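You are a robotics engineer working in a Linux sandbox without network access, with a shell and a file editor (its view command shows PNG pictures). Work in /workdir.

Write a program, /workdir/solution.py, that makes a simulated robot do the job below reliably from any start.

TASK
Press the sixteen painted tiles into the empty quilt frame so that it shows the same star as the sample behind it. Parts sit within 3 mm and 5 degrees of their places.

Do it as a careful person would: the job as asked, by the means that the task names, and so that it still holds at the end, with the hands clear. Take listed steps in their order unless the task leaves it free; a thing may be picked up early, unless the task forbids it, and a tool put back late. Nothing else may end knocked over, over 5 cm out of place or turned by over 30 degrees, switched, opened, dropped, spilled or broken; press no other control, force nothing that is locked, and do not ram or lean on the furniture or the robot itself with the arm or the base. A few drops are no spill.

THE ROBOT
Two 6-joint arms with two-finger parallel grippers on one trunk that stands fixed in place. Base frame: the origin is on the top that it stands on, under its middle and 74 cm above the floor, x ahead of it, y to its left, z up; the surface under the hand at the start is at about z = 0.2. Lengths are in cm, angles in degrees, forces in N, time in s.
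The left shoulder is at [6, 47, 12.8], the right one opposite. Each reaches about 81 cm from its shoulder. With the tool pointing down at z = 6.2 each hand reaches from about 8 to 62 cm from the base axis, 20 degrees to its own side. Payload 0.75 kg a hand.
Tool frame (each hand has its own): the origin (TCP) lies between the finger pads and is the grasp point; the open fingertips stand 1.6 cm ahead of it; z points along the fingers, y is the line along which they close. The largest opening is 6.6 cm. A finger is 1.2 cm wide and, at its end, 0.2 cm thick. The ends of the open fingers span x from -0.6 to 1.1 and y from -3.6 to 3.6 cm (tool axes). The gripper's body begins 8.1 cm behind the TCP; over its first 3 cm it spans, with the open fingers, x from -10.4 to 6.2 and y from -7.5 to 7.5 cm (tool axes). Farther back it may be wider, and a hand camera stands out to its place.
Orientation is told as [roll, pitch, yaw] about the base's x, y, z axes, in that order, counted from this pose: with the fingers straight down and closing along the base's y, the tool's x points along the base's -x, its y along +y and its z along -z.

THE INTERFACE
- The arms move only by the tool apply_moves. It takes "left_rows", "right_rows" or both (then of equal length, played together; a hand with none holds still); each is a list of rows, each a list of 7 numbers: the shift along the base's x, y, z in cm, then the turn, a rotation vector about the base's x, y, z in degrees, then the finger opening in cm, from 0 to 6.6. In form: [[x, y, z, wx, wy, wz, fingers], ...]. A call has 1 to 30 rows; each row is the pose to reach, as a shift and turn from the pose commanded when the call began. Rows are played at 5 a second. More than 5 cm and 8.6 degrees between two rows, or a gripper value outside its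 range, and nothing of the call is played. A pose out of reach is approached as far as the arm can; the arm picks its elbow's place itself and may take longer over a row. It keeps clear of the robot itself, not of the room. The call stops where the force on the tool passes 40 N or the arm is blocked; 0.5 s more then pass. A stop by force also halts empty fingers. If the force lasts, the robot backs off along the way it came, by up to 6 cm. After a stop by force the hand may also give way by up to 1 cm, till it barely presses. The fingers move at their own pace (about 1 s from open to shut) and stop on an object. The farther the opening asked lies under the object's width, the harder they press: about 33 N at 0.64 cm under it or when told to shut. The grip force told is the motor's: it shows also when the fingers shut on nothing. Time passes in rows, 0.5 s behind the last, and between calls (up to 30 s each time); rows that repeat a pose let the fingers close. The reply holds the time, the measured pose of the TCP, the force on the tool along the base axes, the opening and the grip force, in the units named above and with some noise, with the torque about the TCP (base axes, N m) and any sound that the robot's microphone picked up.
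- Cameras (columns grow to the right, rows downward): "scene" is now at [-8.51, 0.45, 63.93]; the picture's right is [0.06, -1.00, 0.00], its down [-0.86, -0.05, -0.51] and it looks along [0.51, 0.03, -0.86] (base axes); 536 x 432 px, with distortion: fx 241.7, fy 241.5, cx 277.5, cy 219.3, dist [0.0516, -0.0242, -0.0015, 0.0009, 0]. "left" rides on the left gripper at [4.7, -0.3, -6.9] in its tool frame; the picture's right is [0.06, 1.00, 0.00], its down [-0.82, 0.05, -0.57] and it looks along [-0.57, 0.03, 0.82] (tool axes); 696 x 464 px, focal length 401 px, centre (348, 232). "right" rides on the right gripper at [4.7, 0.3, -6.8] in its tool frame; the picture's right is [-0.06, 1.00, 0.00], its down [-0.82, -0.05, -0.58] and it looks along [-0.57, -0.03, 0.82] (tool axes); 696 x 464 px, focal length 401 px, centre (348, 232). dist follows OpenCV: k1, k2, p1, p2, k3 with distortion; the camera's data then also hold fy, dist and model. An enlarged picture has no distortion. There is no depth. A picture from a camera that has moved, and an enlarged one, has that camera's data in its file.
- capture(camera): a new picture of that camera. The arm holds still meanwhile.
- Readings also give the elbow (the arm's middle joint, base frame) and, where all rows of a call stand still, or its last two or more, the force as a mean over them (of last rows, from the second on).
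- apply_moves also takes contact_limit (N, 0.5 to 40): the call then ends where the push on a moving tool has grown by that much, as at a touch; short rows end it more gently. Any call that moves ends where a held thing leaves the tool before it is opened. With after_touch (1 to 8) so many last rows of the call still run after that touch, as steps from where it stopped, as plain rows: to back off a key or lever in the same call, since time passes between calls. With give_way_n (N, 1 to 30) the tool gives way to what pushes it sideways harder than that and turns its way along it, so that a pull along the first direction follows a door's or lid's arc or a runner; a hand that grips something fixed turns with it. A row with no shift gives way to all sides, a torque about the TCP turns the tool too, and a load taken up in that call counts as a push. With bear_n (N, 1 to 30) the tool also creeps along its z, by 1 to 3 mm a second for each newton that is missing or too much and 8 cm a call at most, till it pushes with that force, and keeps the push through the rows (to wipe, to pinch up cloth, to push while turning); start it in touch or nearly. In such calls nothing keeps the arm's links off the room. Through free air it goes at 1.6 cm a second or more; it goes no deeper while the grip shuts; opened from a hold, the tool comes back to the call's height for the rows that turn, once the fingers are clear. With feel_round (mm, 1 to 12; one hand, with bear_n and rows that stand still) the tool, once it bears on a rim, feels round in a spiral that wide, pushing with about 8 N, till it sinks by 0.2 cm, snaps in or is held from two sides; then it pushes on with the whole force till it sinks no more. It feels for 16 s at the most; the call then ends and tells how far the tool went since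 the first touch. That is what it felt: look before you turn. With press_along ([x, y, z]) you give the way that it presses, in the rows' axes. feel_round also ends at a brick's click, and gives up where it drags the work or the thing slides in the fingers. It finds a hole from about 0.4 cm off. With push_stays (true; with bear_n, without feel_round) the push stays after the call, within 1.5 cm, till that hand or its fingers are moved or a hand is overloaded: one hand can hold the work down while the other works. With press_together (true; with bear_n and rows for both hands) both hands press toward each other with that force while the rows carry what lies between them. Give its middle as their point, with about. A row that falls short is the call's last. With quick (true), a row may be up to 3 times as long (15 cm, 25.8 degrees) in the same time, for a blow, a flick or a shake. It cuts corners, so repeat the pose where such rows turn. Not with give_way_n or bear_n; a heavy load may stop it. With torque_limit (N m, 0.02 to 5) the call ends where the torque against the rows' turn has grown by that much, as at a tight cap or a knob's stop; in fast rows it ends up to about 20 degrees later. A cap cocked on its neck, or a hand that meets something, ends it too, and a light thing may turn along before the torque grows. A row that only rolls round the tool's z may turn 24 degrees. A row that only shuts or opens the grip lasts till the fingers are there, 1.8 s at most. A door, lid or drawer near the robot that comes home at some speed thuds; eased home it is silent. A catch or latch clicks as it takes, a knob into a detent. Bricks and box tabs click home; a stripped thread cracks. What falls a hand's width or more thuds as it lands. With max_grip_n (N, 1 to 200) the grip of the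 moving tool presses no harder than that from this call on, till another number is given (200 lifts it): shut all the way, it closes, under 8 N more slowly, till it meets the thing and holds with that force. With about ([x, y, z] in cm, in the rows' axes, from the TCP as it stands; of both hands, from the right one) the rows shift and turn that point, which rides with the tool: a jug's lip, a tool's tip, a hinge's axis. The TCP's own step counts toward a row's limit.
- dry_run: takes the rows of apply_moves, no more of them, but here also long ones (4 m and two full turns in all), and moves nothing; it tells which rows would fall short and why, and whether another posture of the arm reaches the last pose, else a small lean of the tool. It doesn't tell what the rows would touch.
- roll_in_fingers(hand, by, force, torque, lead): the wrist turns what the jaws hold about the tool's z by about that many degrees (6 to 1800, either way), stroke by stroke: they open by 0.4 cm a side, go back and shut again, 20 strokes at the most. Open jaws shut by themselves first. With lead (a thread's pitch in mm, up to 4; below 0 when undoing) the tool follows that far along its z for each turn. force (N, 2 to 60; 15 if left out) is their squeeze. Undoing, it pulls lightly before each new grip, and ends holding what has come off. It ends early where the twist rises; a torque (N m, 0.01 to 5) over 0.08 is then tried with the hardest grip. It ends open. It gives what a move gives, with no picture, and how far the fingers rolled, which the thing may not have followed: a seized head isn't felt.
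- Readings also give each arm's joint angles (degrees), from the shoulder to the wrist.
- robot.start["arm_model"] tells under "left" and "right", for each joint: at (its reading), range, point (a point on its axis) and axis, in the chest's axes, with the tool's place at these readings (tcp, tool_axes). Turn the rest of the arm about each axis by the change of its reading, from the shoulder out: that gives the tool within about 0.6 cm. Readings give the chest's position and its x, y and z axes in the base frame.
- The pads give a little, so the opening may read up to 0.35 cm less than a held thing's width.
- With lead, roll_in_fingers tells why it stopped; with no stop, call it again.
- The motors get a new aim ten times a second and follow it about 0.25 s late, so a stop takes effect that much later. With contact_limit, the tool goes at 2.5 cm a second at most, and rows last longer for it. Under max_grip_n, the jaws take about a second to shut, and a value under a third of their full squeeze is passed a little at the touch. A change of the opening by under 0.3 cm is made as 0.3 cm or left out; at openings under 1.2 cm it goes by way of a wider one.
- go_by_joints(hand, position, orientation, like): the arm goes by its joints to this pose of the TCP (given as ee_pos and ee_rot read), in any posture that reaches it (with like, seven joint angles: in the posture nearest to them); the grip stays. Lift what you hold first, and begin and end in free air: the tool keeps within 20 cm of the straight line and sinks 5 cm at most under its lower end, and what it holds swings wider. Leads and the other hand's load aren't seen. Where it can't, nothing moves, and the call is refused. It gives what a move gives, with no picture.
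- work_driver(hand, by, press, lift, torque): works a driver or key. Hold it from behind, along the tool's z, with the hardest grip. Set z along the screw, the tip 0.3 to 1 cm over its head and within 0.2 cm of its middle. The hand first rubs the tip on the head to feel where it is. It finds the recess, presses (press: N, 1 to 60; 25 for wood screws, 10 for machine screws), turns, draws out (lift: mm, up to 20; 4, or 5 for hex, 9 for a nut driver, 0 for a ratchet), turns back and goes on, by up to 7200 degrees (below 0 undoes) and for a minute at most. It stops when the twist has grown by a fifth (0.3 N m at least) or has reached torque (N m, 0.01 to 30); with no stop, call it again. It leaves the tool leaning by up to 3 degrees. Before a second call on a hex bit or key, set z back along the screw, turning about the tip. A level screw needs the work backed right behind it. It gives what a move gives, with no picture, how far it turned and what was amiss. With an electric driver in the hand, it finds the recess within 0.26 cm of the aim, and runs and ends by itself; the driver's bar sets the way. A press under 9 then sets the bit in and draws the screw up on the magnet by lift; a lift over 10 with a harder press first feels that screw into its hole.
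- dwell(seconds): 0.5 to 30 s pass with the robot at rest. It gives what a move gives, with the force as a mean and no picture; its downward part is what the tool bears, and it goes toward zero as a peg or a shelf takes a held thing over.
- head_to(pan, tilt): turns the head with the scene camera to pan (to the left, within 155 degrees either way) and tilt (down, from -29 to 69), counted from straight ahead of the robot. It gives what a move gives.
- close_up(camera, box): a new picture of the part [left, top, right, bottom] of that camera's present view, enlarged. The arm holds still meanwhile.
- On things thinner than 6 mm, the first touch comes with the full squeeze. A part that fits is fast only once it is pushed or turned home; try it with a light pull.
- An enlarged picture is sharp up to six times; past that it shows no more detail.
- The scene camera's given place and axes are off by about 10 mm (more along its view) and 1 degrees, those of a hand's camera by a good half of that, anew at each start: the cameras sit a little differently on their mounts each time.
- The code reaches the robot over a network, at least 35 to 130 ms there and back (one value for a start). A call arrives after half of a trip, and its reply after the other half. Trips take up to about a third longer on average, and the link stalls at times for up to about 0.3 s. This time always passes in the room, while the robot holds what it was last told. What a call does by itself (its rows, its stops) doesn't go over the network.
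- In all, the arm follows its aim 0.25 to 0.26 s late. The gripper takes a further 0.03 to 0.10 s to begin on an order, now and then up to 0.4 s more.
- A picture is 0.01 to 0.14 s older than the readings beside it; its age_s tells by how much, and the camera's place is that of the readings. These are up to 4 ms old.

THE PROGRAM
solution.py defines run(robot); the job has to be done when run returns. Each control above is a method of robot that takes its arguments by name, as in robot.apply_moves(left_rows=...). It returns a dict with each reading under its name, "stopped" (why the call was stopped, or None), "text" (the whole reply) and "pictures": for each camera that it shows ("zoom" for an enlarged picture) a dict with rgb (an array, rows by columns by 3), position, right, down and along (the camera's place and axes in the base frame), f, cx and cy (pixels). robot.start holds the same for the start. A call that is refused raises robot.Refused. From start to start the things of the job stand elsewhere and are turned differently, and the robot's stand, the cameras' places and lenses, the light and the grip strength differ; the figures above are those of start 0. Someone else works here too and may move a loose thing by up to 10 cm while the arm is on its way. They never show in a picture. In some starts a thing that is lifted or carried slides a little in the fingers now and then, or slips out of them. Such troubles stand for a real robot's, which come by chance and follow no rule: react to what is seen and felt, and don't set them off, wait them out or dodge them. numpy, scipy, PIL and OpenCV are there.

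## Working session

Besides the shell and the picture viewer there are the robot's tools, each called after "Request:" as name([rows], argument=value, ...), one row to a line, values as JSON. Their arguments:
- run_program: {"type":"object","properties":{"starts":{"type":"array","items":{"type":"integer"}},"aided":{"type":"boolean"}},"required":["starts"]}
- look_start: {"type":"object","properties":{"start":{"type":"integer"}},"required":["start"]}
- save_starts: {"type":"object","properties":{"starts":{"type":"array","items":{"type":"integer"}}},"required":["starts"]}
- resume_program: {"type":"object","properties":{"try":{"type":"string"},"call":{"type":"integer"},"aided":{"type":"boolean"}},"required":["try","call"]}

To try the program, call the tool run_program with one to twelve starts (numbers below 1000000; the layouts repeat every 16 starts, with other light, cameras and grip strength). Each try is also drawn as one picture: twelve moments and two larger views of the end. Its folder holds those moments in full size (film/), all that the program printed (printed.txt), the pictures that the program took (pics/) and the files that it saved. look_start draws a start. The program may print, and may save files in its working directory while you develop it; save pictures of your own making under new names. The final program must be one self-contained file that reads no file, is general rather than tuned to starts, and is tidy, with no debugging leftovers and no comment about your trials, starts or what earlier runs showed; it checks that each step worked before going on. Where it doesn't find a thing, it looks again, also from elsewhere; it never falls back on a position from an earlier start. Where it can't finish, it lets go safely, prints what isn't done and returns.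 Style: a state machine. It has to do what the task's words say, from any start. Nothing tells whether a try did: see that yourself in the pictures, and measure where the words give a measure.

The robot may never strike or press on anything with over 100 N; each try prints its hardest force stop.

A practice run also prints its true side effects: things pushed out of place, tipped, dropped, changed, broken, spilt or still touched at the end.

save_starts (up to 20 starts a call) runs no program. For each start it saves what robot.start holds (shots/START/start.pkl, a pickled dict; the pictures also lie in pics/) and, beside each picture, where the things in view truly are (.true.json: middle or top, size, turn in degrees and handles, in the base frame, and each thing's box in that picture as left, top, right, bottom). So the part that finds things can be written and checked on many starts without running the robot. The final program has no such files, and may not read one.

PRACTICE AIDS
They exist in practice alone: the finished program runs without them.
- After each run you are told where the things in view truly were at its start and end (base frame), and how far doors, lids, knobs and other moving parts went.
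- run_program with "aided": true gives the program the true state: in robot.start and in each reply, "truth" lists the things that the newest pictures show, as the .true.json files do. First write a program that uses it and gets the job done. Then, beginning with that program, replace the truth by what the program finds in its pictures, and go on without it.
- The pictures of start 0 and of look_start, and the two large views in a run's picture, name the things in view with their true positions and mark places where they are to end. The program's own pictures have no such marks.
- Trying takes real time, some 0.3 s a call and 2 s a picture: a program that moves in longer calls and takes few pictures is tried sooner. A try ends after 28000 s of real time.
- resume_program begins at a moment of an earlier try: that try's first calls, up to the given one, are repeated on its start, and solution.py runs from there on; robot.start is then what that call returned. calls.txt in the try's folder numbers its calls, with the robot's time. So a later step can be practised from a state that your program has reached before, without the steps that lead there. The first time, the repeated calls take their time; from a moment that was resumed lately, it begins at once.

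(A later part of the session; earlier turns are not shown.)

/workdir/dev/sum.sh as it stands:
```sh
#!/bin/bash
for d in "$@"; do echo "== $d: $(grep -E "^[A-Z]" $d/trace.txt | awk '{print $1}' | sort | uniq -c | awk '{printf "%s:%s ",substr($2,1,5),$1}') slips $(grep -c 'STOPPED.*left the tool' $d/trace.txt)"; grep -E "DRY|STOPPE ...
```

Request:
run_program(starts=[411,402,405,49])

```text
start 411: the program ran to its end; ended at 927 s after 535 calls; force stops 0; side effects: none; picture: runs/031_start411/film.png
truly, at the start (base frame, cm): green and cream tile middle [11.5, 7.0, 1.0], turned -68.0 degrees; green and cream tile middle [22.8, -39.0, 1.0], turned -106.0 degrees; green and cream tile middle [39.5, 26.4, 1.0], turned 91.0 degrees; green and cream tile middle [32.0, 25.8, 1.0], turned 76.0 degrees; red and cream tile middle [16.3, -31.1, 1.0], turned -14.0 degrees; red and cream tile middle [46.4, -23.0, 1.0], turned 143.0 degrees; red and cream tile middle [19.7, 20.7, 1.0], turned -72.0 degrees; red and cream tile middle [30.6, 15.3, 1.0], turned 175.0 degrees; red and cream tile middle [35.2, 37.6, 1.0], turned -105.0 degrees; red and cream tile middle [41.3, 17.3, 1.0], turned -106.0 degrees; red and cream tile middle [42.6, -42.0, 1.0], turned 140.0 degrees; red and cream tile middle [37.1, -21.3, 1.0], turned -97.0 degrees; blue and yellow tile middle [30.5, -30.1, 1.0], turned 76.0 degrees; blue and yellow tile middle [21.2, 39.7, 1.0], turned -118.0 degrees; blue and yellow tile middle [37.9, -28.5, 1.0], turned -63.0 degrees; blue and yellow tile middle [15.9, -21.5, 1.0], turned 55.0 degrees
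truly, at the end (base frame, cm): green and cream tile middle [45.6, -11.6, 1.9], turned 90.0 degrees; green and cream tile middle [26.5, -11.5, 1.9], turned 0.0 degrees; green and cream tile middle [45.6, 7.5, 1.9], turned -180.0 degrees; green and cream tile middle [26.4, 7.5, 1.9], turned -90.0 degrees; red and cream tile middle [32.8, -11.5, 1.9], turned -90.0 degrees; red and cream tile middle [26.5, -5.2, 1.9], turned 90.0 degrees; red and cream tile middle [32.8, 7.6, 1.9], turned 0.0 degrees; red and cream tile middle [26.4, 1.2, 1.9], turned 180.0 degrees; red and cream tile middle [39.2, 7.5, 1.9], turned 90.0 degrees; red and cream tile middle [45.6, 1.2, 1.9], turned -90.0 degrees; red and cream tile middle [39.2, -11.5, 1.9], turned 180.0 degrees; red and cream tile middle [45.6, -5.2, 1.9], turned 0.0 degrees; blue and yellow tile middle [32.8, 1.2, 1.9], turned 180.0 degrees; blue and yellow tile middle [39.2, 1.2, 1.9], turned 90.0 degrees; blue and yellow tile middle [39.2, -5.2, 1.9], turned 0.0 degrees; blue and yellow tile middle [32.8, -5.2, 1.9], turned -90.0 degrees
All sixteen tiles are home and match the sample.

start 402: the program ran to its end; ended at 936 s after 544 calls; force stops 0; side effects: none; picture: runs/031_start402/film.png
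truly, at the start (base frame, cm): green and cream tile middle [13.7, 10.6, 1.0], turned -143.0 degrees; green and cream tile middle [16.0, -27.7, 1.0], turned -179.0 degrees; green and cream tile middle [50.8, 23.3, 1.0], turned 104.0 degrees; green and cream tile middle [45.3, 31.0, 1.0], turned 71.0 degrees; red and cream tile middle [22.7, -33.9, 1.0], turned 177.0 degrees; red and cream tile middle [41.1, -22.0, 1.0], turned -1.0 degrees; red and cream tile middle [19.6, 27.6, 1.0], turned -74.0 degrees; red and cream tile middle [25.3, 15.8, 1.0], turned -171.0 degrees; red and cream tile middle [32.4, 28.9, 1.0], turned -97.0 degrees; red and cream tile middle [51.1, 14.0, 1.0], turned -132.0 degrees; red and cream tile middle [33.1, -42.1, 1.0], turned 168.0 degrees; red and cream tile middle [31.3, -22.5, 1.0], turned -90.0 degrees; blue and yellow tile middle [30.4, -33.9, 1.0], turned 66.0 degrees; blue and yellow tile middle [32.7, 37.0, 1.0], turned -80.0 degrees; blue and yellow tile middle [44.9, -31.7, 1.0], turned 109.0 degrees; blue and yellow tile middle [18.8, -17.9, 1.0], turned 48.0 degrees
truly, at the end (base frame, cm): green and cream tile middle [45.6, -11.5, 1.9], turned 90.0 degrees; green and cream tile middle [26.5, -11.5, 1.9], turned 0.0 degrees; green and cream tile middle [26.5, 7.5, 1.9], turned -90.0 degrees; green and cream tile middle [45.5, 7.6, 1.9], turned -180.0 degrees; red and cream tile middle [45.6, -5.2, 1.9], turned 0.0 degrees; red and cream tile middle [26.5, -5.2, 1.9], turned 90.0 degrees; red and cream tile middle [39.2, 7.6, 1.9], turned 90.0 degrees; red and cream tile middle [32.8, 7.5, 1.9], turned 0.0 degrees; red and cream tile middle [45.6, 1.2, 1.9], turned -90.0 degrees; red and cream tile middle [26.4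, 1.2, 1.9], turned 180.0 degrees; red and cream tile middle [39.2, -11.5, 1.9], turned 180.0 degrees; red and cream tile middle [32.8, -11.5, 1.9], turned -90.0 degrees; blue and yellow tile middle [32.8, -5.2, 1.9], turned -90.0 degrees; blue and yellow tile middle [39.2, 1.2, 1.9], turned 90.0 degrees; blue and yellow tile middle [39.2, -5.2, 1.9], turned 0.0 degrees; blue and yellow tile middle [32.8, 1.2, 1.9], turned 180.0 degrees
All sixteen tiles are home and match the sample.

start 405: the program ran to its end; ended at 1029 s after 582 calls; force stops 0; side effects: none; picture: runs/031_start405/film.png
truly, at the start (base frame, cm): green and cream tile middle [19.4, 11.3, 1.0], turned -72.0 degrees; green and cream tile middle [14.3, -31.1, 1.0], turned -115.0 degrees; green and cream tile middle [44.1, 28.0, 1.0], turned 78.0 degrees; green and cream tile middle [24.5, 19.8, 1.0], turned -73.0 degrees; red and cream tile middle [18.2, -22.6, 1.0], turned -6.0 degrees; red and cream tile middle [47.3, -20.5, 1.0], turned -15.0 degrees; red and cream tile middle [31.1, 28.2, 1.0], turned -93.0 degrees; red and cream tile middle [31.7, 17.3, 1.0], turned -168.0 degrees; red and cream tile middle [37.4, 35.4, 1.0], turned -112.0 degrees; red and cream tile middle [44.1, 16.5, 1.0], turned -81.0 degrees; red and cream tile middle [41.6, -38.2, 1.0], turned 176.0 degrees; red and cream tile middle [32.2, -21.7, 1.0], turned -91.0 degrees; blue and yellow tile middle [29.6, -31.9, 1.0], turned 115.0 degrees; blue and yellow tile middle [13.0, 22.6, 1.0], turned -3.0 degrees; blue and yellow tile middle [40.0, -18.9, 1.0], turned -80.0 degrees; blue and yellow tile middle [12.2, -11.4, 1.0], turned 60.0 degrees
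truly, at the end (base frame, cm): green and cream tile middle [26.5, -11.5, 1.9], turned 0.0 degrees; green and cream tile middle [45.6, -11.5, 1.9], turned 90.0 degrees; green and cream tile middle [45.6, 7.5, 1.9], turned -180.0 degrees; green and cream tile middle [26.5, 7.5, 1.9], turned -90.0 degrees; red and cream tile middle [39.2, -11.5, 1.9], turned 180.0 degrees; red and cream tile middle [26.4, -5.2, 1.9], turned 90.0 degrees; red and cream tile middle [39.2, 7.5, 1.9], turned 90.0 degrees; red and cream tile middle [32.9, 7.5, 1.9], turned 0.0 degrees; red and cream tile middle [26.5, 1.1, 1.9], turned 180.0 degrees; red and cream tile middle [45.6, 1.1, 1.9], turned -90.0 degrees; red and cream tile middle [45.6, -5.2, 1.9], turned 0.0 degrees; red and cream tile middle [32.8, -11.5, 1.9], turned -90.0 degrees; blue and yellow tile middle [39.2, -5.2, 1.9], turned 0.0 degrees; blue and yellow tile middle [39.2, 1.1, 1.9], turned 90.0 degrees; blue and yellow tile middle [32.8, -5.2, 1.9], turned -90.0 degrees; blue and yellow tile middle [32.8, 1.2, 1.9], turned 180.0 degrees
All sixteen tiles are home and match the sample.

start 49: the program ran to its end; ended at 932 s after 546 calls; force stops 0; side effects: none; picture: runs/031_start49/film.png
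truly, at the start (base frame, cm): green and cream tile middle [17.9, 23.8, 1.0], turned -99.0 degrees; green and cream tile middle [9.4, -32.5, 1.0], turned -118.0 degrees; green and cream tile middle [46.4, 27.1, 1.0], turned 97.0 degrees; green and cream tile middle [26.1, 31.0, 1.0], turned 91.0 degrees; red and cream tile middle [20.0, -30.4, 1.0], turned -17.0 degrees; red and cream tile middle [45.7, -14.9, 1.0], turned 32.0 degrees; red and cream tile middle [19.5, 32.0, 1.0], turned -84.0 degrees; red and cream tile middle [26.8, 23.3, 1.0], turned -175.0 degrees; red and cream tile middle [34.2, 31.0, 1.0], turned 79.0 degrees; red and cream tile middle [34.9, 22.7, 1.0], turned -100.0 degrees; red and cream tile middle [33.6, -36.5, 1.0], turned 161.0 degrees; red and cream tile middle [34.9, -17.6, 1.0], turned 44.0 degrees; blue and yellow tile middle [27.6, -29.5, 1.0], turned 92.0 degrees; blue and yellow tile middle [33.4, 44.7, 1.0], turned -126.0 degrees; blue and yellow tile middle [42.1, -26.2, 1.0], turned -105.0 degrees; blue and yellow tile middle [19.1, -15.8, 1.0], turned 72.0 degrees
truly, at the end (base frame, cm): green and cream tile middle [40.6, 12.5, 1.9], turned 180.0 degrees; green and cream tile middle [40.6, -6.6, 1.9], turned 90.0 degrees; green and cream tile middle [21.4, 12.5, 1.9], turned -90.0 degrees; green and cream tile middle [21.5, -6.6, 1.9], turned 0.0 degrees; red and cream tile middle [34.2, -6.6, 1.9], turned 180.0 degrees; red and cream tile middle [27.8, -6.6, 1.9], turned -90.0 degrees; red and cream tile middle [34.2, 12.5, 1.9], turned 90.0 degrees; red and cream tile middle [27.8, 12.5, 1.9], turned 0.0 degrees; red and cream tile middle [40.6, 6.2, 1.9], turned -90.0 degrees; red and cream tile middle [21.5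, 6.1, 1.9], turned 180.0 degrees; red and cream tile middle [21.4, -0.2, 1.9], turned 90.0 degrees; red and cream tile middle [40.6, -0.2, 1.9], turned 0.0 degrees; blue and yellow tile middle [27.8, 6.2, 1.9], turned 180.0 degrees; blue and yellow tile middle [34.2, 6.1, 1.9], turned 90.0 degrees; blue and yellow tile middle [27.8, -0.2, 1.9], turned -90.0 degrees; blue and yellow tile middle [34.2, -0.2, 1.9], turned 0.0 degrees
All sixteen tiles are home and match the sample.
```

```bash
cd /workdir; dev/sum.sh runs/031_*; for d in runs/031_*; do echo $d; grep -E "search|fingers|friction" $d/trace.txt | cut -c1-150; done
```

```text
== runs/031_start402: APPRO:16 CALIB:2 CARRY:16 FINIS:1 GRIP:16 INSER:16 PLAN:18 PRESS:16 RELEA:16 SURVE:2  slips 0
== runs/031_start405: APPRO:20 CALIB:2 CARRY:18 FINIS:1 GRIP:19 INSER:16 PLAN:22 PRESS:16 RECOV:2 RELEA:16 SURVE:5  slips 2
== runs/031_start411: APPRO:17 CALIB:2 CARRY:16 FINIS:1 GRIP:16 INSER:16 PLAN:19 PRESS:16 RELEA:16 SURVE:3  slips 0
== runs/031_start49: APPRO:16 CALIB:2 CARRY:17 FINIS:1 GRIP:16 INSER:17 PLAN:18 PRESS:16 RELEA:16 SURVE:2  slips 0
runs/031_start402
  search 1.0 659 [ 0.81 -0.91 -0.06  2.1  -1.22 -0.03]
  fingers 0.95 [0.12 0.38 0.83]
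  search 0.98 459 [ 3.57 -2.   -4.44 -0.72  0.14 -0.75]
  fingers 0.9 [0.23 0.42 0.84]
  search 0.98 429 [ 0.11  0.54 -0.02 -0.12  0.06  0.06]
  fingers 0.93 [0.08 0.35 0.78]
  search 1.0 485 [-0.09 -0.04 -0.01 -0.06  0.03 -0.05]
  friction [0.26 0.77 0.31 0.21 0.2  0.25] offsets [ 0.94 -0.13 -0.53 -3.35 -1.69 -2.33] base [0.42 0.74 0.08]
  fingers 0.73 [ 0.06 -0.17 -1.74]
  search 1.0 524 [-0.15  0.84  0.41 -1.15 -1.05 -0.06]
  fingers 0.88 [ 0.04 -0.16 -1.74]
  search 1.0 420 [ 0.12 -0.5   0.07  0.05  0.01  0.1 ]
  fingers 0.93 [ 0.08 -0.19 -1.7 ]
  search 1.0 460 [ 0.06  0.   -0.   -0.05 -0.05 -0.03]
  friction [0.34 0.93 0.46 0.2  0.06 0.28] offsets [-0.3   0.14  0.08 -0.1  -0.9   0.17] base [0.53 0.96 0.03]
runs/031_start405
  search 1.0 659 [-0.83  0.66  0.19  0.88 -3.31 -1.17]
  fingers 0.88 [-0.69 -0.73  0.44]
  search 0.99 501 [ 0.72 -0.37 -0.52  1.06  1.35 -0.4 ]
  fingers 0.92 [-0.83 -0.71  0.48]
  search 0.99 401 [-0.29 -0.1   0.09  0.02 -0.08  0.14]
  fingers 0.92 [-0.63 -0.63  0.55]
  search 1.0 427 [ 0.03 -0.04 -0.01 -0.09  0.14 -0.08]
  friction [0.3  0.83 0.4  0.15 0.12 0.34] offsets [-0.36 -0.15 -0.51 -0.11  0.21 -0.84] base [-0.86 -1.02  0.12]
  fingers 0.67 [ 0.07 -0.63 -1.32]
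  search 1.0 521 [1.75 1.5  0.24 0.28 1.7  0.27]
  fingers 0.85 [ 0.07 -0.58 -1.41]
  search 1.0 419 [-0.2  -0.09 -0.44  0.21 -0.08 -0.07]
  fingers 0.84 [-0.   -0.59 -1.44]
  search 1.0 456 [ 0.21  0.   -0.04 -0.01  0.05  0.02]
  friction [0.33 0.93 0.6  0.19 0.06 0.3 ] offsets [ 0.53  0.09 -0.1  -2.32  0.33  0.57] base [-1.   -0.91 -0.04]
runs/031_start411
  search 1.0 659 [ 0.37 -1.12 -0.12  2.74 -1.93  2.17]
  fingers 0.86 [-0.42 -0.09  0.29]
  search 0.99 442 [-0.58 -3.33 -0.65 -2.9  -1.21 -0.09]
  fingers 0.99 [-0.44 -0.01  0.37]
  search 1.0 402 [ 0.09 -0.1   0.03 -0.02  0.08 -0.03]
  fingers 1.0 [-0.29 -0.12  0.25]
  search 1.0 423 [-0.07  0.03 -0.03 -0.01 -0.01 -0.07]
  friction [0.2  0.85 0.3  0.15 0.21 0.22] offsets [ 1.25 -0.35  0.18 -2.11  2.31  0.29] base [3.72 0.26 0.22]
  fingers 0.88 [-0.11 -0.23  0.54]
  search 1.0 464 [-0.31  3.36 -2.81 -3.44 -1.06 -0.12]
  fingers 0.92 [-0.14 -0.23  0.49]
  search 1.0 407 [-0.09 -0.2  -0.06  0.07 -0.04  0.12]
  fingers 0.97 [-0.14 -0.22  0.56]
  search 1.0 456 [-0.02  0.16 -0.   -0.11 -0.03 -0.05]
  friction [0.3  0.89 0.45 0.09 0.08 0.25] offsets [ 0.06  0.59 -0.58 -2.18 -2.31 -1.49] base [ 1.8  -0.19 -0.16]
runs/031_start49
  search 1.0 659 [-0.33  1.13 -0.18 -5.54  1.73 -1.41]
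  fingers 0.96 [ 0.29 -0.22  0.39]
  search 0.99 490 [ 3.24 -0.73  3.29  3.66  3.16 -0.4 ]
  fingers 0.99 [ 0.11 -0.22  0.41]
  search 0.98 399 [ 0.09 -0.2  -0.03 -0.17 -0.42 -0.03]
  fingers 0.98 [ 0.36 -0.13  0.47]
  search 1.0 426 [-0.09 -0.03  0.03 -0.03 -0.03 -0.03]
  friction [0.28 0.97 0.51 0.14 0.09 0.36] offsets [-0.33 -0.25  0.07 -2.21 -2.11  3.69] base [-2.26 -1.   -0.03]
  fingers 0.91 [ 0.01 -0.18 -0.34]
  search 1.0 484 [-3.44 -1.64  5.65  2.6   0.69 -0.69]
  fingers 0.91 [ 0.02 -0.19 -0.34]
  search 1.0 467 [ 0.51 -0.18 -0.06  0.13  0.12  0.11]
  fingers 0.99 [-0.03 -0.19 -0.36]
  search 1.0 449 [-0.04  0.02  0.11 -0.   -0.03  0.01]
  friction [0.35 0.8  0.23 0.15 0.21 0.19] offsets [-0.11 -0.13 -0.08  3.38 -1.84  3.63] base [-2.36 -1.35  0.07]
```

```bash
cd /workdir && cat dev/build.sh && dev/build.sh && cp solution.py dev/solution_v4_clean.py && wc solution.py && python -m pyflakes solution.py 2>&1 | head; grep -n "print\|open(\|trace" solution.py | head -40
```

```text
#!/bin/bash
cd /workdir; cat src/[a-z]_*.py $1 > solution.py; python3 -m py_compile solution.py
 1898 11161 93102 solution.py
python3.13: No module named pyflakes
1886:            print(f"The hands could not be cleared away: {trouble}")
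1888:            print("Not done: the frame or the sample could not be made out.")
1891:            print(f"Not done: no tile is home in {names} (counted from the far left).")
1893:            print("All sixteen tiles are home and match the sample.")
```

Request:
run_program(starts=[412,413,414,415,416,417,418,419,420,421,422,423])

```text
start 412: the program ran to its end; ended at 942 s after 539 calls; force stops 0; side effects: none; picture: runs/032_start412/film.png
truly, at the start (base frame, cm): green and cream tile middle [13.7, 24.8, 1.0], turned -69.0 degrees; green and cream tile middle [14.6, -34.9, 1.0], turned -71.0 degrees; green and cream tile middle [44.4, 25.8, 1.0], turned -58.0 degrees; green and cream tile middle [34.9, 31.6, 1.0], turned -128.0 degrees; red and cream tile middle [12.1, -20.1, 1.0], turned -27.0 degrees; red and cream tile middle [39.2, -16.4, 1.0], turned -18.0 degrees; red and cream tile middle [24.3, 31.8, 1.0], turned -110.0 degrees; red and cream tile middle [23.7, 19.6, 1.0], turned 158.0 degrees; red and cream tile middle [32.2, 42.1, 1.0], turned -86.0 degrees; red and cream tile middle [33.6, 23.8, 1.0], turned -104.0 degrees; red and cream tile middle [20.9, -26.9, 1.0], turned 180.0 degrees; red and cream tile middle [26.7, -13.3, 1.0], turned -86.0 degrees; blue and yellow tile middle [28.1, -20.4, 1.0], turned 89.0 degrees; blue and yellow tile middle [20.0, 42.4, 1.0], turned -61.0 degrees; blue and yellow tile middle [31.5, -28.1, 1.0], turned -151.0 degrees; blue and yellow tile middle [12.4, -11.8, 1.0], turned 111.0 degrees
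truly, at the end (base frame, cm): green and cream tile middle [21.4, -6.6, 1.9], turned 0.0 degrees; green and cream tile middle [40.6, -6.6, 1.9], turned 90.0 degrees; green and cream tile middle [21.5, 12.5, 1.9], turned -90.0 degrees; green and cream tile middle [40.6, 12.5, 1.9], turned -180.0 degrees; red and cream tile middle [34.2, -6.6, 1.9], turned -180.0 degrees; red and cream tile middle [40.6, -0.2, 1.9], turned 0.0 degrees; red and cream tile middle [34.2, 12.5, 1.9], turned 90.0 degrees; red and cream tile middle [40.6, 6.2, 1.9], turned -90.0 degrees; red and cream tile middle [27.8, 12.5, 1.9], turned 0.0 degrees; red and cream tile middle [21.4, 6.2, 1.9], turned -180.0 degrees; red and cream tile middle [21.4, -0.2, 1.9], turned 90.0 degrees; red and cream tile middle [27.8, -6.6, 1.9], turned -90.0 degrees; blue and yellow tile middle [27.8, 6.2, 1.9], turned 180.0 degrees; blue and yellow tile middle [34.2, 6.2, 1.9], turned 90.0 degrees; blue and yellow tile middle [34.2, -0.2, 1.9], turned 0.0 degrees; blue and yellow tile middle [27.8, -0.2, 1.9], turned -90.0 degrees
All sixteen tiles are home and match the sample.

start 413: the program ran to its end; ended at 933 s after 518 calls; force stops 0; side effects: none; picture: runs/032_start413/film.png
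truly, at the start (base frame, cm): green and cream tile middle [16.8, 8.5, 1.0], turned -70.0 degrees; green and cream tile middle [15.9, -35.6, 1.0], turned -28.0 degrees; green and cream tile middle [47.3, 27.8, 1.0], turned 120.0 degrees; green and cream tile middle [38.5, 28.4, 1.0], turned -93.0 degrees; red and cream tile middle [16.3, -17.8, 1.0], turned -26.0 degrees; red and cream tile middle [48.6, -21.0, 1.0], turned -2.0 degrees; red and cream tile middle [25.4, 26.6, 1.0], turned -30.0 degrees; red and cream tile middle [27.5, 18.0, 1.0], turned 151.0 degrees; red and cream tile middle [39.6, 38.8, 1.0], turned -147.0 degrees; red and cream tile middle [43.0, 15.0, 1.0], turned -90.0 degrees; red and cream tile middle [40.3, -43.2, 1.0], turned 102.0 degrees; red and cream tile middle [41.3, -19.7, 1.0], turned -94.0 degrees; blue and yellow tile middle [27.2, -32.6, 1.0], turned 81.0 degrees; blue and yellow tile middle [14.1, 35.2, 1.0], turned -62.0 degrees; blue and yellow tile middle [38.7, -33.0, 1.0], turned -73.0 degrees; blue and yellow tile middle [29.3, -22.9, 1.0], turned 105.0 degrees
truly, at the end (base frame, cm): green and cream tile middle [26.5, -11.5, 1.9], turned 0.0 degrees; green and cream tile middle [45.6, -11.5, 1.9], turned 90.0 degrees; green and cream tile middle [26.5, 7.5, 1.9], turned -90.0 degrees; green and cream tile middle [45.6, 7.6, 1.9], turned -180.0 degrees; red and cream tile middle [26.5, -5.2, 1.9], turned 90.0 degrees; red and cream tile middle [39.2, -11.5, 1.9], turned 180.0 degrees; red and cream tile middle [45.6, 1.2, 1.9], turned -90.0 degrees; red and cream tile middle [39.2, 7.6, 1.9], turned 90.0 degrees; red and cream tile middle [32.8, 7.5, 1.9], turned 0.0 degrees; red and cream tile middle [26.4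, 1.2, 1.9], turned -180.0 degrees; red and cream tile middle [32.8, -11.5, 1.9], turned -90.0 degrees; red and cream tile middle [45.5, -5.2, 1.9], turned 0.0 degrees; blue and yellow tile middle [32.8, -5.2, 1.9], turned -90.0 degrees; blue and yellow tile middle [39.2, 1.1, 1.9], turned 90.0 degrees; blue and yellow tile middle [39.2, -5.2, 1.9], turned 0.0 degrees; blue and yellow tile middle [32.9, 1.2, 1.9], turned 180.0 degrees
All sixteen tiles are home and match the sample.

start 414: the program ran to its end; ended at 1043 s after 572 calls; force stops 0; side effects: none; picture: runs/032_start414/film.png
truly, at the start (base frame, cm): green and cream tile middle [11.7, 21.0, 1.0], turned -121.0 degrees; green and cream tile middle [9.0, -32.3, 1.0], turned 174.0 degrees; green and cream tile middle [35.4, 33.2, 1.0], turned 93.0 degrees; green and cream tile middle [21.5, 22.9, 1.0], turned -87.0 degrees; red and cream tile middle [12.6, -22.4, 1.0], turned -16.0 degrees; red and cream tile middle [43.1, -19.1, 1.0], turned 20.0 degrees; red and cream tile middle [12.7, 31.7, 1.0], turned -110.0 degrees; red and cream tile middle [28.1, 24.2, 1.0], turned -180.0 degrees; red and cream tile middle [34.7, 42.1, 1.0], turned -107.0 degrees; red and cream tile middle [38.5, 22.9, 1.0], turned -104.0 degrees; red and cream tile middle [22.4, -34.1, 1.0], turned 137.0 degrees; red and cream tile middle [30.8, -17.3, 1.0], turned -70.0 degrees; blue and yellow tile middle [28.1, -25.9, 1.0], turned 96.0 degrees; blue and yellow tile middle [21.4, 36.1, 1.0], turned -81.0 degrees; blue and yellow tile middle [39.4, -29.2, 1.0], turned -56.0 degrees; blue and yellow tile middle [10.4, -6.4, 1.0], turned 95.0 degrees
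truly, at the end (base frame, cm): green and cream tile middle [40.6, 12.6, 1.9], turned 180.0 degrees; green and cream tile middle [40.6, -6.5, 1.9], turned 90.0 degrees; green and cream tile middle [21.4, 12.6, 1.9], turned -90.0 degrees; green and cream tile middle [21.4, -6.6, 1.9], turned 1.0 degrees; red and cream tile middle [21.5, 6.2, 1.9], turned -180.0 degrees; red and cream tile middle [27.8, -6.5, 1.9], turned -90.0 degrees; red and cream tile middle [27.8, 12.5, 1.9], turned 0.0 degrees; red and cream tile middle [40.6, 6.2, 1.9], turned -90.0 degrees; red and cream tile middle [34.2, 12.5, 1.9], turned 90.0 degrees; red and cream tile middle [40.6, -0.2, 1.9], turned 0.0 degrees; red and cream tile middle [21.5, -0.2, 1.9], turned 90.0 degrees; red and cream tile middle [34.2, -6.5, 1.9], turned -180.0 degrees; blue and yellow tile middle [34.2, -0.2, 1.9], turned 0.0 degrees; blue and yellow tile middle [34.2, 6.2, 1.9], turned 90.0 degrees; blue and yellow tile middle [27.8, -0.2, 1.9], turned -90.0 degrees; blue and yellow tile middle [27.8, 6.2, 1.9], turned -180.0 degrees
All sixteen tiles are home and match the sample.

start 415: the program ran to its end; ended at 961 s after 554 calls; force stops 0; side effects: none; picture: runs/032_start415/film.png
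truly, at the start (base frame, cm): green and cream tile middle [14.5, 16.0, 1.0], turned -98.0 degrees; green and cream tile middle [16.9, -28.8, 1.0], turned -124.0 degrees; green and cream tile middle [41.1, 30.5, 1.0], turned 80.0 degrees; green and cream tile middle [33.8, 28.0, 1.0], turned -85.0 degrees; red and cream tile middle [25.4, -31.4, 1.0], turned 2.0 degrees; red and cream tile middle [45.5, -21.5, 1.0], turned 29.0 degrees; red and cream tile middle [24.3, 25.7, 1.0], turned -111.0 degrees; red and cream tile middle [32.2, 16.9, 1.0], turned 112.0 degrees; red and cream tile middle [37.5, 37.8, 1.0], turned 20.0 degrees; red and cream tile middle [44.3, 17.7, 1.0], turned -127.0 degrees; red and cream tile middle [43.0, -42.2, 1.0], turned -156.0 degrees; red and cream tile middle [33.0, -22.4, 1.0], turned -120.0 degrees; blue and yellow tile middle [31.9, -33.2, 1.0], turned 99.0 degrees; blue and yellow tile middle [16.9, 31.7, 1.0], turned 168.0 degrees; blue and yellow tile middle [53.6, -28.1, 1.0], turned 118.0 degrees; blue and yellow tile middle [14.2, -13.9, 1.0], turned 96.0 degrees
truly, at the end (base frame, cm): green and cream tile middle [26.4, -11.6, 1.9], turned 0.0 degrees; green and cream tile middle [45.6, -11.5, 1.9], turned 90.0 degrees; green and cream tile middle [26.5, 7.5, 1.9], turned -90.0 degrees; green and cream tile middle [45.6, 7.5, 1.9], turned 180.0 degrees; red and cream tile middle [39.2, -11.6, 1.9], turned 180.0 degrees; red and cream tile middle [26.4, -5.2, 1.9], turned 89.0 degrees; red and cream tile middle [45.6, 1.1, 1.9], turned -90.0 degrees; red and cream tile middle [32.8, 7.5, 1.9], turned 0.0 degrees; red and cream tile middle [39.2, 7.5, 1.9], turned 90.0 degrees; red and cream tile middle [26.4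, 1.2, 1.9], turned -180.0 degrees; red and cream tile middle [32.8, -11.5, 1.9], turned -90.0 degrees; red and cream tile middle [45.6, -5.2, 1.9], turned 0.0 degrees; blue and yellow tile middle [39.2, -5.2, 1.9], turned 0.0 degrees; blue and yellow tile middle [32.8, 1.2, 1.9], turned 180.0 degrees; blue and yellow tile middle [39.2, 1.2, 1.9], turned 90.0 degrees; blue and yellow tile middle [32.8, -5.2, 1.9], turned -90.0 degrees
All sixteen tiles are home and match the sample.

start 416: the program ran to its end; ended at 894 s after 535 calls; force stops 0; side effects: none; picture: runs/032_start416/film.png
truly, at the start (base frame, cm): green and cream tile middle [15.5, 12.4, 1.0], turned -68.0 degrees; green and cream tile middle [25.3, -36.3, 1.0], turned -96.0 degrees; green and cream tile middle [41.4, 32.9, 1.0], turned 66.0 degrees; green and cream tile middle [32.0, 31.7, 1.0], turned -90.0 degrees; red and cream tile middle [22.6, -25.7, 1.0], turned -41.0 degrees; red and cream tile middle [41.3, -18.5, 1.0], turned -17.0 degrees; red and cream tile middle [20.1, 27.7, 1.0], turned -114.0 degrees; red and cream tile middle [28.8, 19.3, 1.0], turned -170.0 degrees; red and cream tile middle [35.7, 43.4, 1.0], turned -62.0 degrees; red and cream tile middle [46.3, 23.5, 1.0], turned 143.0 degrees; red and cream tile middle [42.4, -33.7, 1.0], turned 178.0 degrees; red and cream tile middle [32.7, -18.9, 1.0], turned 164.0 degrees; blue and yellow tile middle [33.9, -28.9, 1.0], turned 84.0 degrees; blue and yellow tile middle [28.2, 39.7, 1.0], turned -81.0 degrees; blue and yellow tile middle [49.7, -23.0, 1.0], turned -56.0 degrees; blue and yellow tile middle [20.5, -15.8, 1.0], turned 50.0 degrees
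truly, at the end (base frame, cm): green and cream tile middle [45.6, 12.5, 1.9], turned 180.0 degrees; green and cream tile middle [45.6, -6.5, 1.9], turned 90.0 degrees; green and cream tile middle [26.4, -6.6, 1.9], turned 0.0 degrees; green and cream tile middle [26.5, 12.5, 1.9], turned -90.0 degrees; red and cream tile middle [32.8, -6.5, 1.9], turned -90.0 degrees; red and cream tile middle [45.6, -0.2, 1.9], turned 0.0 degrees; red and cream tile middle [32.8, 12.5, 1.9], turned 0.0 degrees; red and cream tile middle [39.2, 12.5, 1.9], turned 90.0 degrees; red and cream tile middle [45.6, 6.1, 1.9], turned -90.0 degrees; red and cream tile middle [26.4, 6.2, 1.9], turned -179.0 degrees; red and cream tile middle [39.2, -6.5, 1.9], turned 180.0 degrees; red and cream tile middle [26.5, -0.2, 1.9], turned 90.0 degrees; blue and yellow tile middle [32.9, 6.2, 1.9], turned 180.0 degrees; blue and yellow tile middle [39.2, 6.1, 1.9], turned 90.0 degrees; blue and yellow tile middle [32.8, -0.2, 1.9], turned -90.0 degrees; blue and yellow tile middle [39.2, -0.2, 1.9], turned 0.0 degrees
All sixteen tiles are home and match the sample.

start 417: the program ran to its end; ended at 963 s after 543 calls; force stops 0; side effects: none; picture: runs/032_start417/film.png
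truly, at the start (base frame, cm): green and cream tile middle [17.9, 23.8, 1.0], turned -99.0 degrees; green and cream tile middle [9.4, -32.5, 1.0], turned -118.0 degrees; green and cream tile middle [46.4, 27.1, 1.0], turned 97.0 degrees; green and cream tile middle [26.1, 31.0, 1.0], turned 91.0 degrees; red and cream tile middle [20.0, -30.4, 1.0], turned -17.0 degrees; red and cream tile middle [45.7, -14.9, 1.0], turned 32.0 degrees; red and cream tile middle [19.5, 32.0, 1.0], turned -84.0 degrees; red and cream tile middle [26.8, 23.3, 1.0], turned -175.0 degrees; red and cream tile middle [34.2, 31.0, 1.0], turned 79.0 degrees; red and cream tile middle [34.9, 22.7, 1.0], turned -100.0 degrees; red and cream tile middle [33.6, -36.5, 1.0], turned 161.0 degrees; red and cream tile middle [34.9, -17.6, 1.0], turned 44.0 degrees; blue and yellow tile middle [27.6, -29.5, 1.0], turned 92.0 degrees; blue and yellow tile middle [33.4, 44.7, 1.0], turned -126.0 degrees; blue and yellow tile middle [42.1, -26.2, 1.0], turned -105.0 degrees; blue and yellow tile middle [19.1, -15.8, 1.0], turned 72.0 degrees
truly, at the end (base frame, cm): green and cream tile middle [40.6, 12.5, 1.9], turned 180.0 degrees; green and cream tile middle [40.6, -6.5, 1.9], turned 90.0 degrees; green and cream tile middle [21.5, 12.5, 1.9], turned -90.0 degrees; green and cream tile middle [21.4, -6.6, 1.9], turned 0.0 degrees; red and cream tile middle [34.2, -6.5, 1.9], turned 180.0 degrees; red and cream tile middle [27.8, -6.5, 1.9], turned -90.0 degrees; red and cream tile middle [34.2, 12.5, 1.9], turned 90.0 degrees; red and cream tile middle [27.9, 12.5, 1.9], turned 0.0 degrees; red and cream tile middle [40.6, 6.1, 1.9], turned -90.0 degrees; red and cream tile middle [21.5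, 6.1, 1.9], turned 180.0 degrees; red and cream tile middle [40.6, -0.2, 1.9], turned 0.0 degrees; red and cream tile middle [21.4, -0.2, 1.9], turned 90.0 degrees; blue and yellow tile middle [27.8, 6.2, 1.9], turned 180.0 degrees; blue and yellow tile middle [34.2, 6.2, 1.9], turned 90.0 degrees; blue and yellow tile middle [27.8, -0.2, 1.9], turned -90.0 degrees; blue and yellow tile middle [34.2, -0.2, 1.9], turned 0.0 degrees
All sixteen tiles are home and match the sample.

start 418: the program ran to its end; ended at 965 s after 525 calls; force stops 0; side effects: none; picture: runs/032_start418/film.png
truly, at the start (base frame, cm): green and cream tile middle [13.7, 10.6, 1.0], turned -143.0 degrees; green and cream tile middle [16.0, -27.7, 1.0], turned -179.0 degrees; green and cream tile middle [50.8, 23.3, 1.0], turned 104.0 degrees; green and cream tile middle [45.3, 31.0, 1.0], turned 71.0 degrees; red and cream tile middle [22.7, -33.9, 1.0], turned 177.0 degrees; red and cream tile middle [41.1, -22.0, 1.0], turned -1.0 degrees; red and cream tile middle [19.6, 27.6, 1.0], turned -74.0 degrees; red and cream tile middle [25.3, 15.8, 1.0], turned -171.0 degrees; red and cream tile middle [32.4, 28.9, 1.0], turned -97.0 degrees; red and cream tile middle [51.1, 14.0, 1.0], turned -132.0 degrees; red and cream tile middle [33.1, -42.1, 1.0], turned 168.0 degrees; red and cream tile middle [31.3, -22.5, 1.0], turned -90.0 degrees; blue and yellow tile middle [30.4, -33.9, 1.0], turned 66.0 degrees; blue and yellow tile middle [32.8, 37.0, 1.0], turned -80.0 degrees; blue and yellow tile middle [44.9, -31.7, 1.0], turned 109.0 degrees; blue and yellow tile middle [18.8, -17.9, 1.0], turned 48.0 degrees
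truly, at the end (base frame, cm): green and cream tile middle [45.6, -11.5, 1.9], turned 90.0 degrees; green and cream tile middle [26.4, -11.6, 1.9], turned 0.0 degrees; green and cream tile middle [45.6, 7.5, 1.9], turned -180.0 degrees; green and cream tile middle [26.5, 7.5, 1.9], turned -90.0 degrees; red and cream tile middle [26.5, -5.2, 1.9], turned 90.0 degrees; red and cream tile middle [32.8, -11.5, 1.9], turned -90.0 degrees; red and cream tile middle [39.2, 7.5, 1.9], turned 90.0 degrees; red and cream tile middle [32.9, 7.5, 1.9], turned 0.0 degrees; red and cream tile middle [45.6, 1.1, 1.9], turned -90.0 degrees; red and cream tile middle [26.5, 1.1, 1.9], turned 180.0 degrees; red and cream tile middle [39.2, -11.6, 1.9], turned -180.0 degrees; red and cream tile middle [45.6, -5.2, 1.9], turned 0.0 degrees; blue and yellow tile middle [32.8, -5.2, 1.9], turned -90.0 degrees; blue and yellow tile middle [39.2, 1.1, 1.9], turned 90.0 degrees; blue and yellow tile middle [39.2, -5.2, 1.9], turned 0.0 degrees; blue and yellow tile middle [32.9, 1.2, 1.9], turned 180.0 degrees
All sixteen tiles are home and match the sample.

start 419: the program ran to its end; ended at 927 s after 529 calls; force stops 0; side effects: none; picture: runs/032_start419/film.png
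truly, at the start (base frame, cm): green and cream tile middle [20.0, 20.0, 1.0], turned -87.0 degrees; green and cream tile middle [17.5, -38.0, 1.0], turned -127.0 degrees; green and cream tile middle [43.3, 27.1, 1.0], turned -5.0 degrees; green and cream tile middle [33.0, 27.3, 1.0], turned -90.0 degrees; red and cream tile middle [13.5, -29.8, 1.0], turned -9.0 degrees; red and cream tile middle [45.2, -18.5, 1.0], turned 4.0 degrees; red and cream tile middle [22.3, 26.7, 1.0], turned -97.0 degrees; red and cream tile middle [30.4, 17.7, 1.0], turned -156.0 degrees; red and cream tile middle [33.0, 37.3, 1.0], turned -118.0 degrees; red and cream tile middle [40.6, 18.3, 1.0], turned -167.0 degrees; red and cream tile middle [44.2, -40.3, 1.0], turned 141.0 degrees; red and cream tile middle [38.1, -22.5, 1.0], turned -88.0 degrees; blue and yellow tile middle [27.4, -31.5, 1.0], turned 93.0 degrees; blue and yellow tile middle [24.8, 36.4, 1.0], turned -73.0 degrees; blue and yellow tile middle [38.5, -30.3, 1.0], turned -59.0 degrees; blue and yellow tile middle [13.5, -20.3, 1.0], turned -62.0 degrees
truly, at the end (base frame, cm): green and cream tile middle [45.5, 7.6, 1.9], turned 180.0 degrees; green and cream tile middle [45.6, -11.5, 1.9], turned 90.0 degrees; green and cream tile middle [26.5, 7.5, 1.9], turned -90.0 degrees; green and cream tile middle [26.4, -11.6, 1.9], turned 0.0 degrees; red and cream tile middle [45.6, -5.2, 1.9], turned 0.0 degrees; red and cream tile middle [39.2, -11.5, 1.9], turned 180.0 degrees; red and cream tile middle [45.6, 1.2, 1.9], turned -90.0 degrees; red and cream tile middle [39.2, 7.6, 1.9], turned 90.0 degrees; red and cream tile middle [32.8, 7.5, 1.9], turned 0.0 degrees; red and cream tile middle [26.4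, 1.2, 1.9], turned 180.0 degrees; red and cream tile middle [26.4, -5.2, 1.9], turned 90.0 degrees; red and cream tile middle [32.8, -11.5, 1.9], turned -90.0 degrees; blue and yellow tile middle [39.2, -5.2, 1.9], turned 0.0 degrees; blue and yellow tile middle [39.2, 1.2, 1.9], turned 90.0 degrees; blue and yellow tile middle [32.8, 1.2, 1.9], turned -180.0 degrees; blue and yellow tile middle [32.8, -5.2, 1.9], turned -90.0 degrees
All sixteen tiles are home and match the sample.

start 420: the program ran to its end; ended at 1008 s after 580 calls; force stops 0; side effects: none; picture: runs/032_start420/film.png
truly, at the start (base frame, cm): green and cream tile middle [12.7, 13.8, 1.0], turned -103.0 degrees; green and cream tile middle [14.3, -30.5, 1.0], turned -128.0 degrees; green and cream tile middle [43.9, 29.6, 1.0], turned 93.0 degrees; green and cream tile middle [26.1, 15.7, 1.0], turned -93.0 degrees; red and cream tile middle [24.9, -31.8, 1.0], turned 2.0 degrees; red and cream tile middle [41.2, -24.5, 1.0], turned 2.0 degrees; red and cream tile middle [30.3, 28.0, 1.0], turned -82.0 degrees; red and cream tile middle [33.9, 16.3, 1.0], turned -175.0 degrees; red and cream tile middle [46.7, 38.9, 1.0], turned 23.0 degrees; red and cream tile middle [42.7, 15.4, 1.0], turned -91.0 degrees; red and cream tile middle [35.3, -39.9, 1.0], turned -177.0 degrees; red and cream tile middle [19.3, -9.3, 1.0], turned -75.0 degrees; blue and yellow tile middle [33.2, -26.4, 1.0], turned 78.0 degrees; blue and yellow tile middle [23.3, 35.7, 1.0], turned -87.0 degrees; blue and yellow tile middle [49.8, -26.7, 1.0], turned -153.0 degrees; blue and yellow tile middle [17.4, -18.8, 1.0], turned 67.0 degrees
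truly, at the end (base frame, cm): green and cream tile middle [26.4, -11.5, 1.9], turned 0.0 degrees; green and cream tile middle [45.6, -11.5, 1.9], turned 90.0 degrees; green and cream tile middle [45.6, 7.5, 1.9], turned 180.0 degrees; green and cream tile middle [26.5, 7.5, 1.9], turned -90.0 degrees; red and cream tile middle [26.5, -5.2, 1.9], turned 90.0 degrees; red and cream tile middle [32.8, -11.5, 1.9], turned -90.0 degrees; red and cream tile middle [32.9, 7.5, 1.9], turned 0.0 degrees; red and cream tile middle [39.2, 7.5, 1.9], turned 90.0 degrees; red and cream tile middle [26.5, 1.1, 1.9], turned 180.0 degrees; red and cream tile middle [45.6, 1.2, 1.9], turned -90.0 degrees; red and cream tile middle [45.6, -5.2, 1.9], turned 0.0 degrees; red and cream tile middle [39.2, -11.5, 1.9], turned 180.0 degrees; blue and yellow tile middle [32.8, 1.2, 1.9], turned 180.0 degrees; blue and yellow tile middle [39.2, 1.2, 1.9], turned 90.0 degrees; blue and yellow tile middle [32.8, -5.2, 1.9], turned -91.0 degrees; blue and yellow tile middle [39.2, -5.2, 1.9], turned 0.0 degrees
All sixteen tiles are home and match the sample.

start 421: the program ran to its end; ended at 993 s after 561 calls; force stops 0; side effects: none; picture: runs/032_start421/film.png
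truly, at the start (base frame, cm): green and cream tile middle [19.4, 11.3, 1.0], turned -72.0 degrees; green and cream tile middle [14.3, -31.1, 1.0], turned -115.0 degrees; green and cream tile middle [44.1, 28.0, 1.0], turned 78.0 degrees; green and cream tile middle [24.5, 19.8, 1.0], turned -73.0 degrees; red and cream tile middle [18.2, -22.6, 1.0], turned -6.0 degrees; red and cream tile middle [47.3, -20.5, 1.0], turned -15.0 degrees; red and cream tile middle [31.1, 28.2, 1.0], turned -93.0 degrees; red and cream tile middle [31.7, 17.3, 1.0], turned -168.0 degrees; red and cream tile middle [37.4, 35.4, 1.0], turned -112.0 degrees; red and cream tile middle [44.1, 16.5, 1.0], turned -81.0 degrees; red and cream tile middle [41.6, -38.2, 1.0], turned 176.0 degrees; red and cream tile middle [32.2, -21.7, 1.0], turned -91.0 degrees; blue and yellow tile middle [29.6, -31.9, 1.0], turned 115.0 degrees; blue and yellow tile middle [13.0, 22.6, 1.0], turned -3.0 degrees; blue and yellow tile middle [40.0, -18.9, 1.0], turned -80.0 degrees; blue and yellow tile middle [12.2, -11.4, 1.0], turned 60.0 degrees
truly, at the end (base frame, cm): green and cream tile middle [26.5, -11.5, 1.9], turned 0.0 degrees; green and cream tile middle [45.6, -11.6, 1.9], turned 90.0 degrees; green and cream tile middle [45.6, 7.5, 1.9], turned 180.0 degrees; green and cream tile middle [26.5, 7.5, 1.9], turned -90.0 degrees; red and cream tile middle [26.4, -5.2, 1.9], turned 90.0 degrees; red and cream tile middle [45.6, -5.2, 1.9], turned 0.0 degrees; red and cream tile middle [39.2, 7.6, 1.9], turned 90.0 degrees; red and cream tile middle [32.8, 7.5, 1.9], turned 0.0 degrees; red and cream tile middle [26.4, 1.1, 1.9], turned 180.0 degrees; red and cream tile middle [45.6, 1.2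, 1.9], turned -90.0 degrees; red and cream tile middle [39.2, -11.5, 1.9], turned 180.0 degrees; red and cream tile middle [32.8, -11.5, 1.9], turned -90.0 degrees; blue and yellow tile middle [39.2, -5.2, 1.9], turned 0.0 degrees; blue and yellow tile middle [39.2, 1.2, 1.9], turned 90.0 degrees; blue and yellow tile middle [32.8, 1.2, 1.9], turned 180.0 degrees; blue and yellow tile middle [32.8, -5.2, 1.9], turned -90.0 degrees
All sixteen tiles are home and match the sample.

start 422: the program ran to its end; ended at 948 s after 569 calls; force stops 0; side effects: none; picture: runs/032_start422/film.png
truly, at the start (base frame, cm): green and cream tile middle [15.3, 23.6, 1.0], turned -64.0 degrees; green and cream tile middle [7.6, -26.1, 1.0], turned 33.0 degrees; green and cream tile middle [37.4, 31.4, 1.0], turned 63.0 degrees; green and cream tile middle [29.0, 31.7, 1.0], turned -25.0 degrees; red and cream tile middle [7.2, -15.2, 1.0], turned -3.0 degrees; red and cream tile middle [42.6, -16.7, 1.0], turned -16.0 degrees; red and cream tile middle [15.6, 32.9, 1.0], turned -89.0 degrees; red and cream tile middle [27.5, 20.9, 1.0], turned -175.0 degrees; red and cream tile middle [33.1, 42.3, 1.0], turned -84.0 degrees; red and cream tile middle [39.0, 19.4, 1.0], turned -77.0 degrees; red and cream tile middle [17.6, -35.8, 1.0], turned -176.0 degrees; red and cream tile middle [35.4, -15.1, 1.0], turned -99.0 degrees; blue and yellow tile middle [27.6, -25.3, 1.0], turned 111.0 degrees; blue and yellow tile middle [8.6, 31.3, 1.0], turned -79.0 degrees; blue and yellow tile middle [47.0, -27.2, 1.0], turned -71.0 degrees; blue and yellow tile middle [22.5, -17.3, 1.0], turned 98.0 degrees
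truly, at the end (base frame, cm): green and cream tile middle [21.5, 12.5, 1.9], turned -90.0 degrees; green and cream tile middle [40.6, -6.5, 1.9], turned 90.0 degrees; green and cream tile middle [40.6, 12.5, 1.9], turned 180.0 degrees; green and cream tile middle [21.4, -6.6, 1.9], turned 0.0 degrees; red and cream tile middle [21.5, -0.2, 1.9], turned 90.0 degrees; red and cream tile middle [34.2, -6.5, 1.9], turned 180.0 degrees; red and cream tile middle [21.5, 6.2, 1.9], turned -180.0 degrees; red and cream tile middle [40.6, 6.2, 1.9], turned -91.0 degrees; red and cream tile middle [34.2, 12.5, 1.9], turned 90.0 degrees; red and cream tile middle [27.8, 12.5, 1.9], turned 0.0 degrees; red and cream tile middle [40.6, -0.2, 1.9], turned 0.0 degrees; red and cream tile middle [27.8, -6.6, 1.9], turned -90.0 degrees; blue and yellow tile middle [34.2, -0.2, 1.9], turned 0.0 degrees; blue and yellow tile middle [34.2, 6.1, 1.9], turned 90.0 degrees; blue and yellow tile middle [27.8, -0.2, 1.9], turned -90.0 degrees; blue and yellow tile middle [27.8, 6.2, 1.9], turned 180.0 degrees
All sixteen tiles are home and match the sample.

start 423: the program ran to its end; ended at 962 s after 527 calls; force stops 0; side effects: none; picture: runs/032_start423/film.png
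truly, at the start (base frame, cm): green and cream tile middle [18.7, 11.6, 1.0], turned -82.0 degrees; green and cream tile middle [21.9, -39.4, 1.0], turned 6.0 degrees; green and cream tile middle [45.2, 27.6, 1.0], turned 115.0 degrees; green and cream tile middle [32.4, 26.3, 1.0], turned -83.0 degrees; red and cream tile middle [16.0, -29.6, 1.0], turned -103.0 degrees; red and cream tile middle [49.0, -22.3, 1.0], turned 18.0 degrees; red and cream tile middle [24.7, 19.8, 1.0], turned -103.0 degrees; red and cream tile middle [32.9, 17.9, 1.0], turned 173.0 degrees; red and cream tile middle [34.4, 36.3, 1.0], turned -48.0 degrees; red and cream tile middle [41.5, 18.6, 1.0], turned -107.0 degrees; red and cream tile middle [42.2, -40.6, 1.0], turned -168.0 degrees; red and cream tile middle [37.2, -21.6, 1.0], turned -76.0 degrees; blue and yellow tile middle [31.3, -35.1, 1.0], turned -82.0 degrees; blue and yellow tile middle [20.5, 31.3, 1.0], turned -85.0 degrees; blue and yellow tile middle [51.8, -31.8, 1.0], turned -108.0 degrees; blue and yellow tile middle [27.9, -18.5, 1.0], turned 106.0 degrees
truly, at the end (base frame, cm): green and cream tile middle [26.5, 7.5, 1.9], turned -90.0 degrees; green and cream tile middle [45.6, -11.6, 1.9], turned 90.0 degrees; green and cream tile middle [26.4, -11.6, 1.9], turned 0.0 degrees; green and cream tile middle [45.6, 7.5, 1.9], turned 180.0 degrees; red and cream tile middle [26.5, -5.2, 1.9], turned 90.0 degrees; red and cream tile middle [45.6, -5.2, 1.9], turned 0.0 degrees; red and cream tile middle [26.5, 1.1, 1.9], turned 180.0 degrees; red and cream tile middle [39.2, 7.5, 1.9], turned 90.0 degrees; red and cream tile middle [32.8, 7.5, 1.9], turned 0.0 degrees; red and cream tile middle [45.6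, 1.2, 1.9], turned -90.0 degrees; red and cream tile middle [32.8, -11.6, 1.9], turned -90.0 degrees; red and cream tile middle [39.2, -11.5, 1.9], turned 180.0 degrees; blue and yellow tile middle [32.8, -5.2, 1.9], turned -90.0 degrees; blue and yellow tile middle [39.2, 1.1, 1.9], turned 90.0 degrees; blue and yellow tile middle [32.9, 1.2, 1.9], turned 180.0 degrees; blue and yellow tile middle [39.2, -5.2, 1.9], turned 0.0 degrees
All sixteen tiles are home and match the sample.
```

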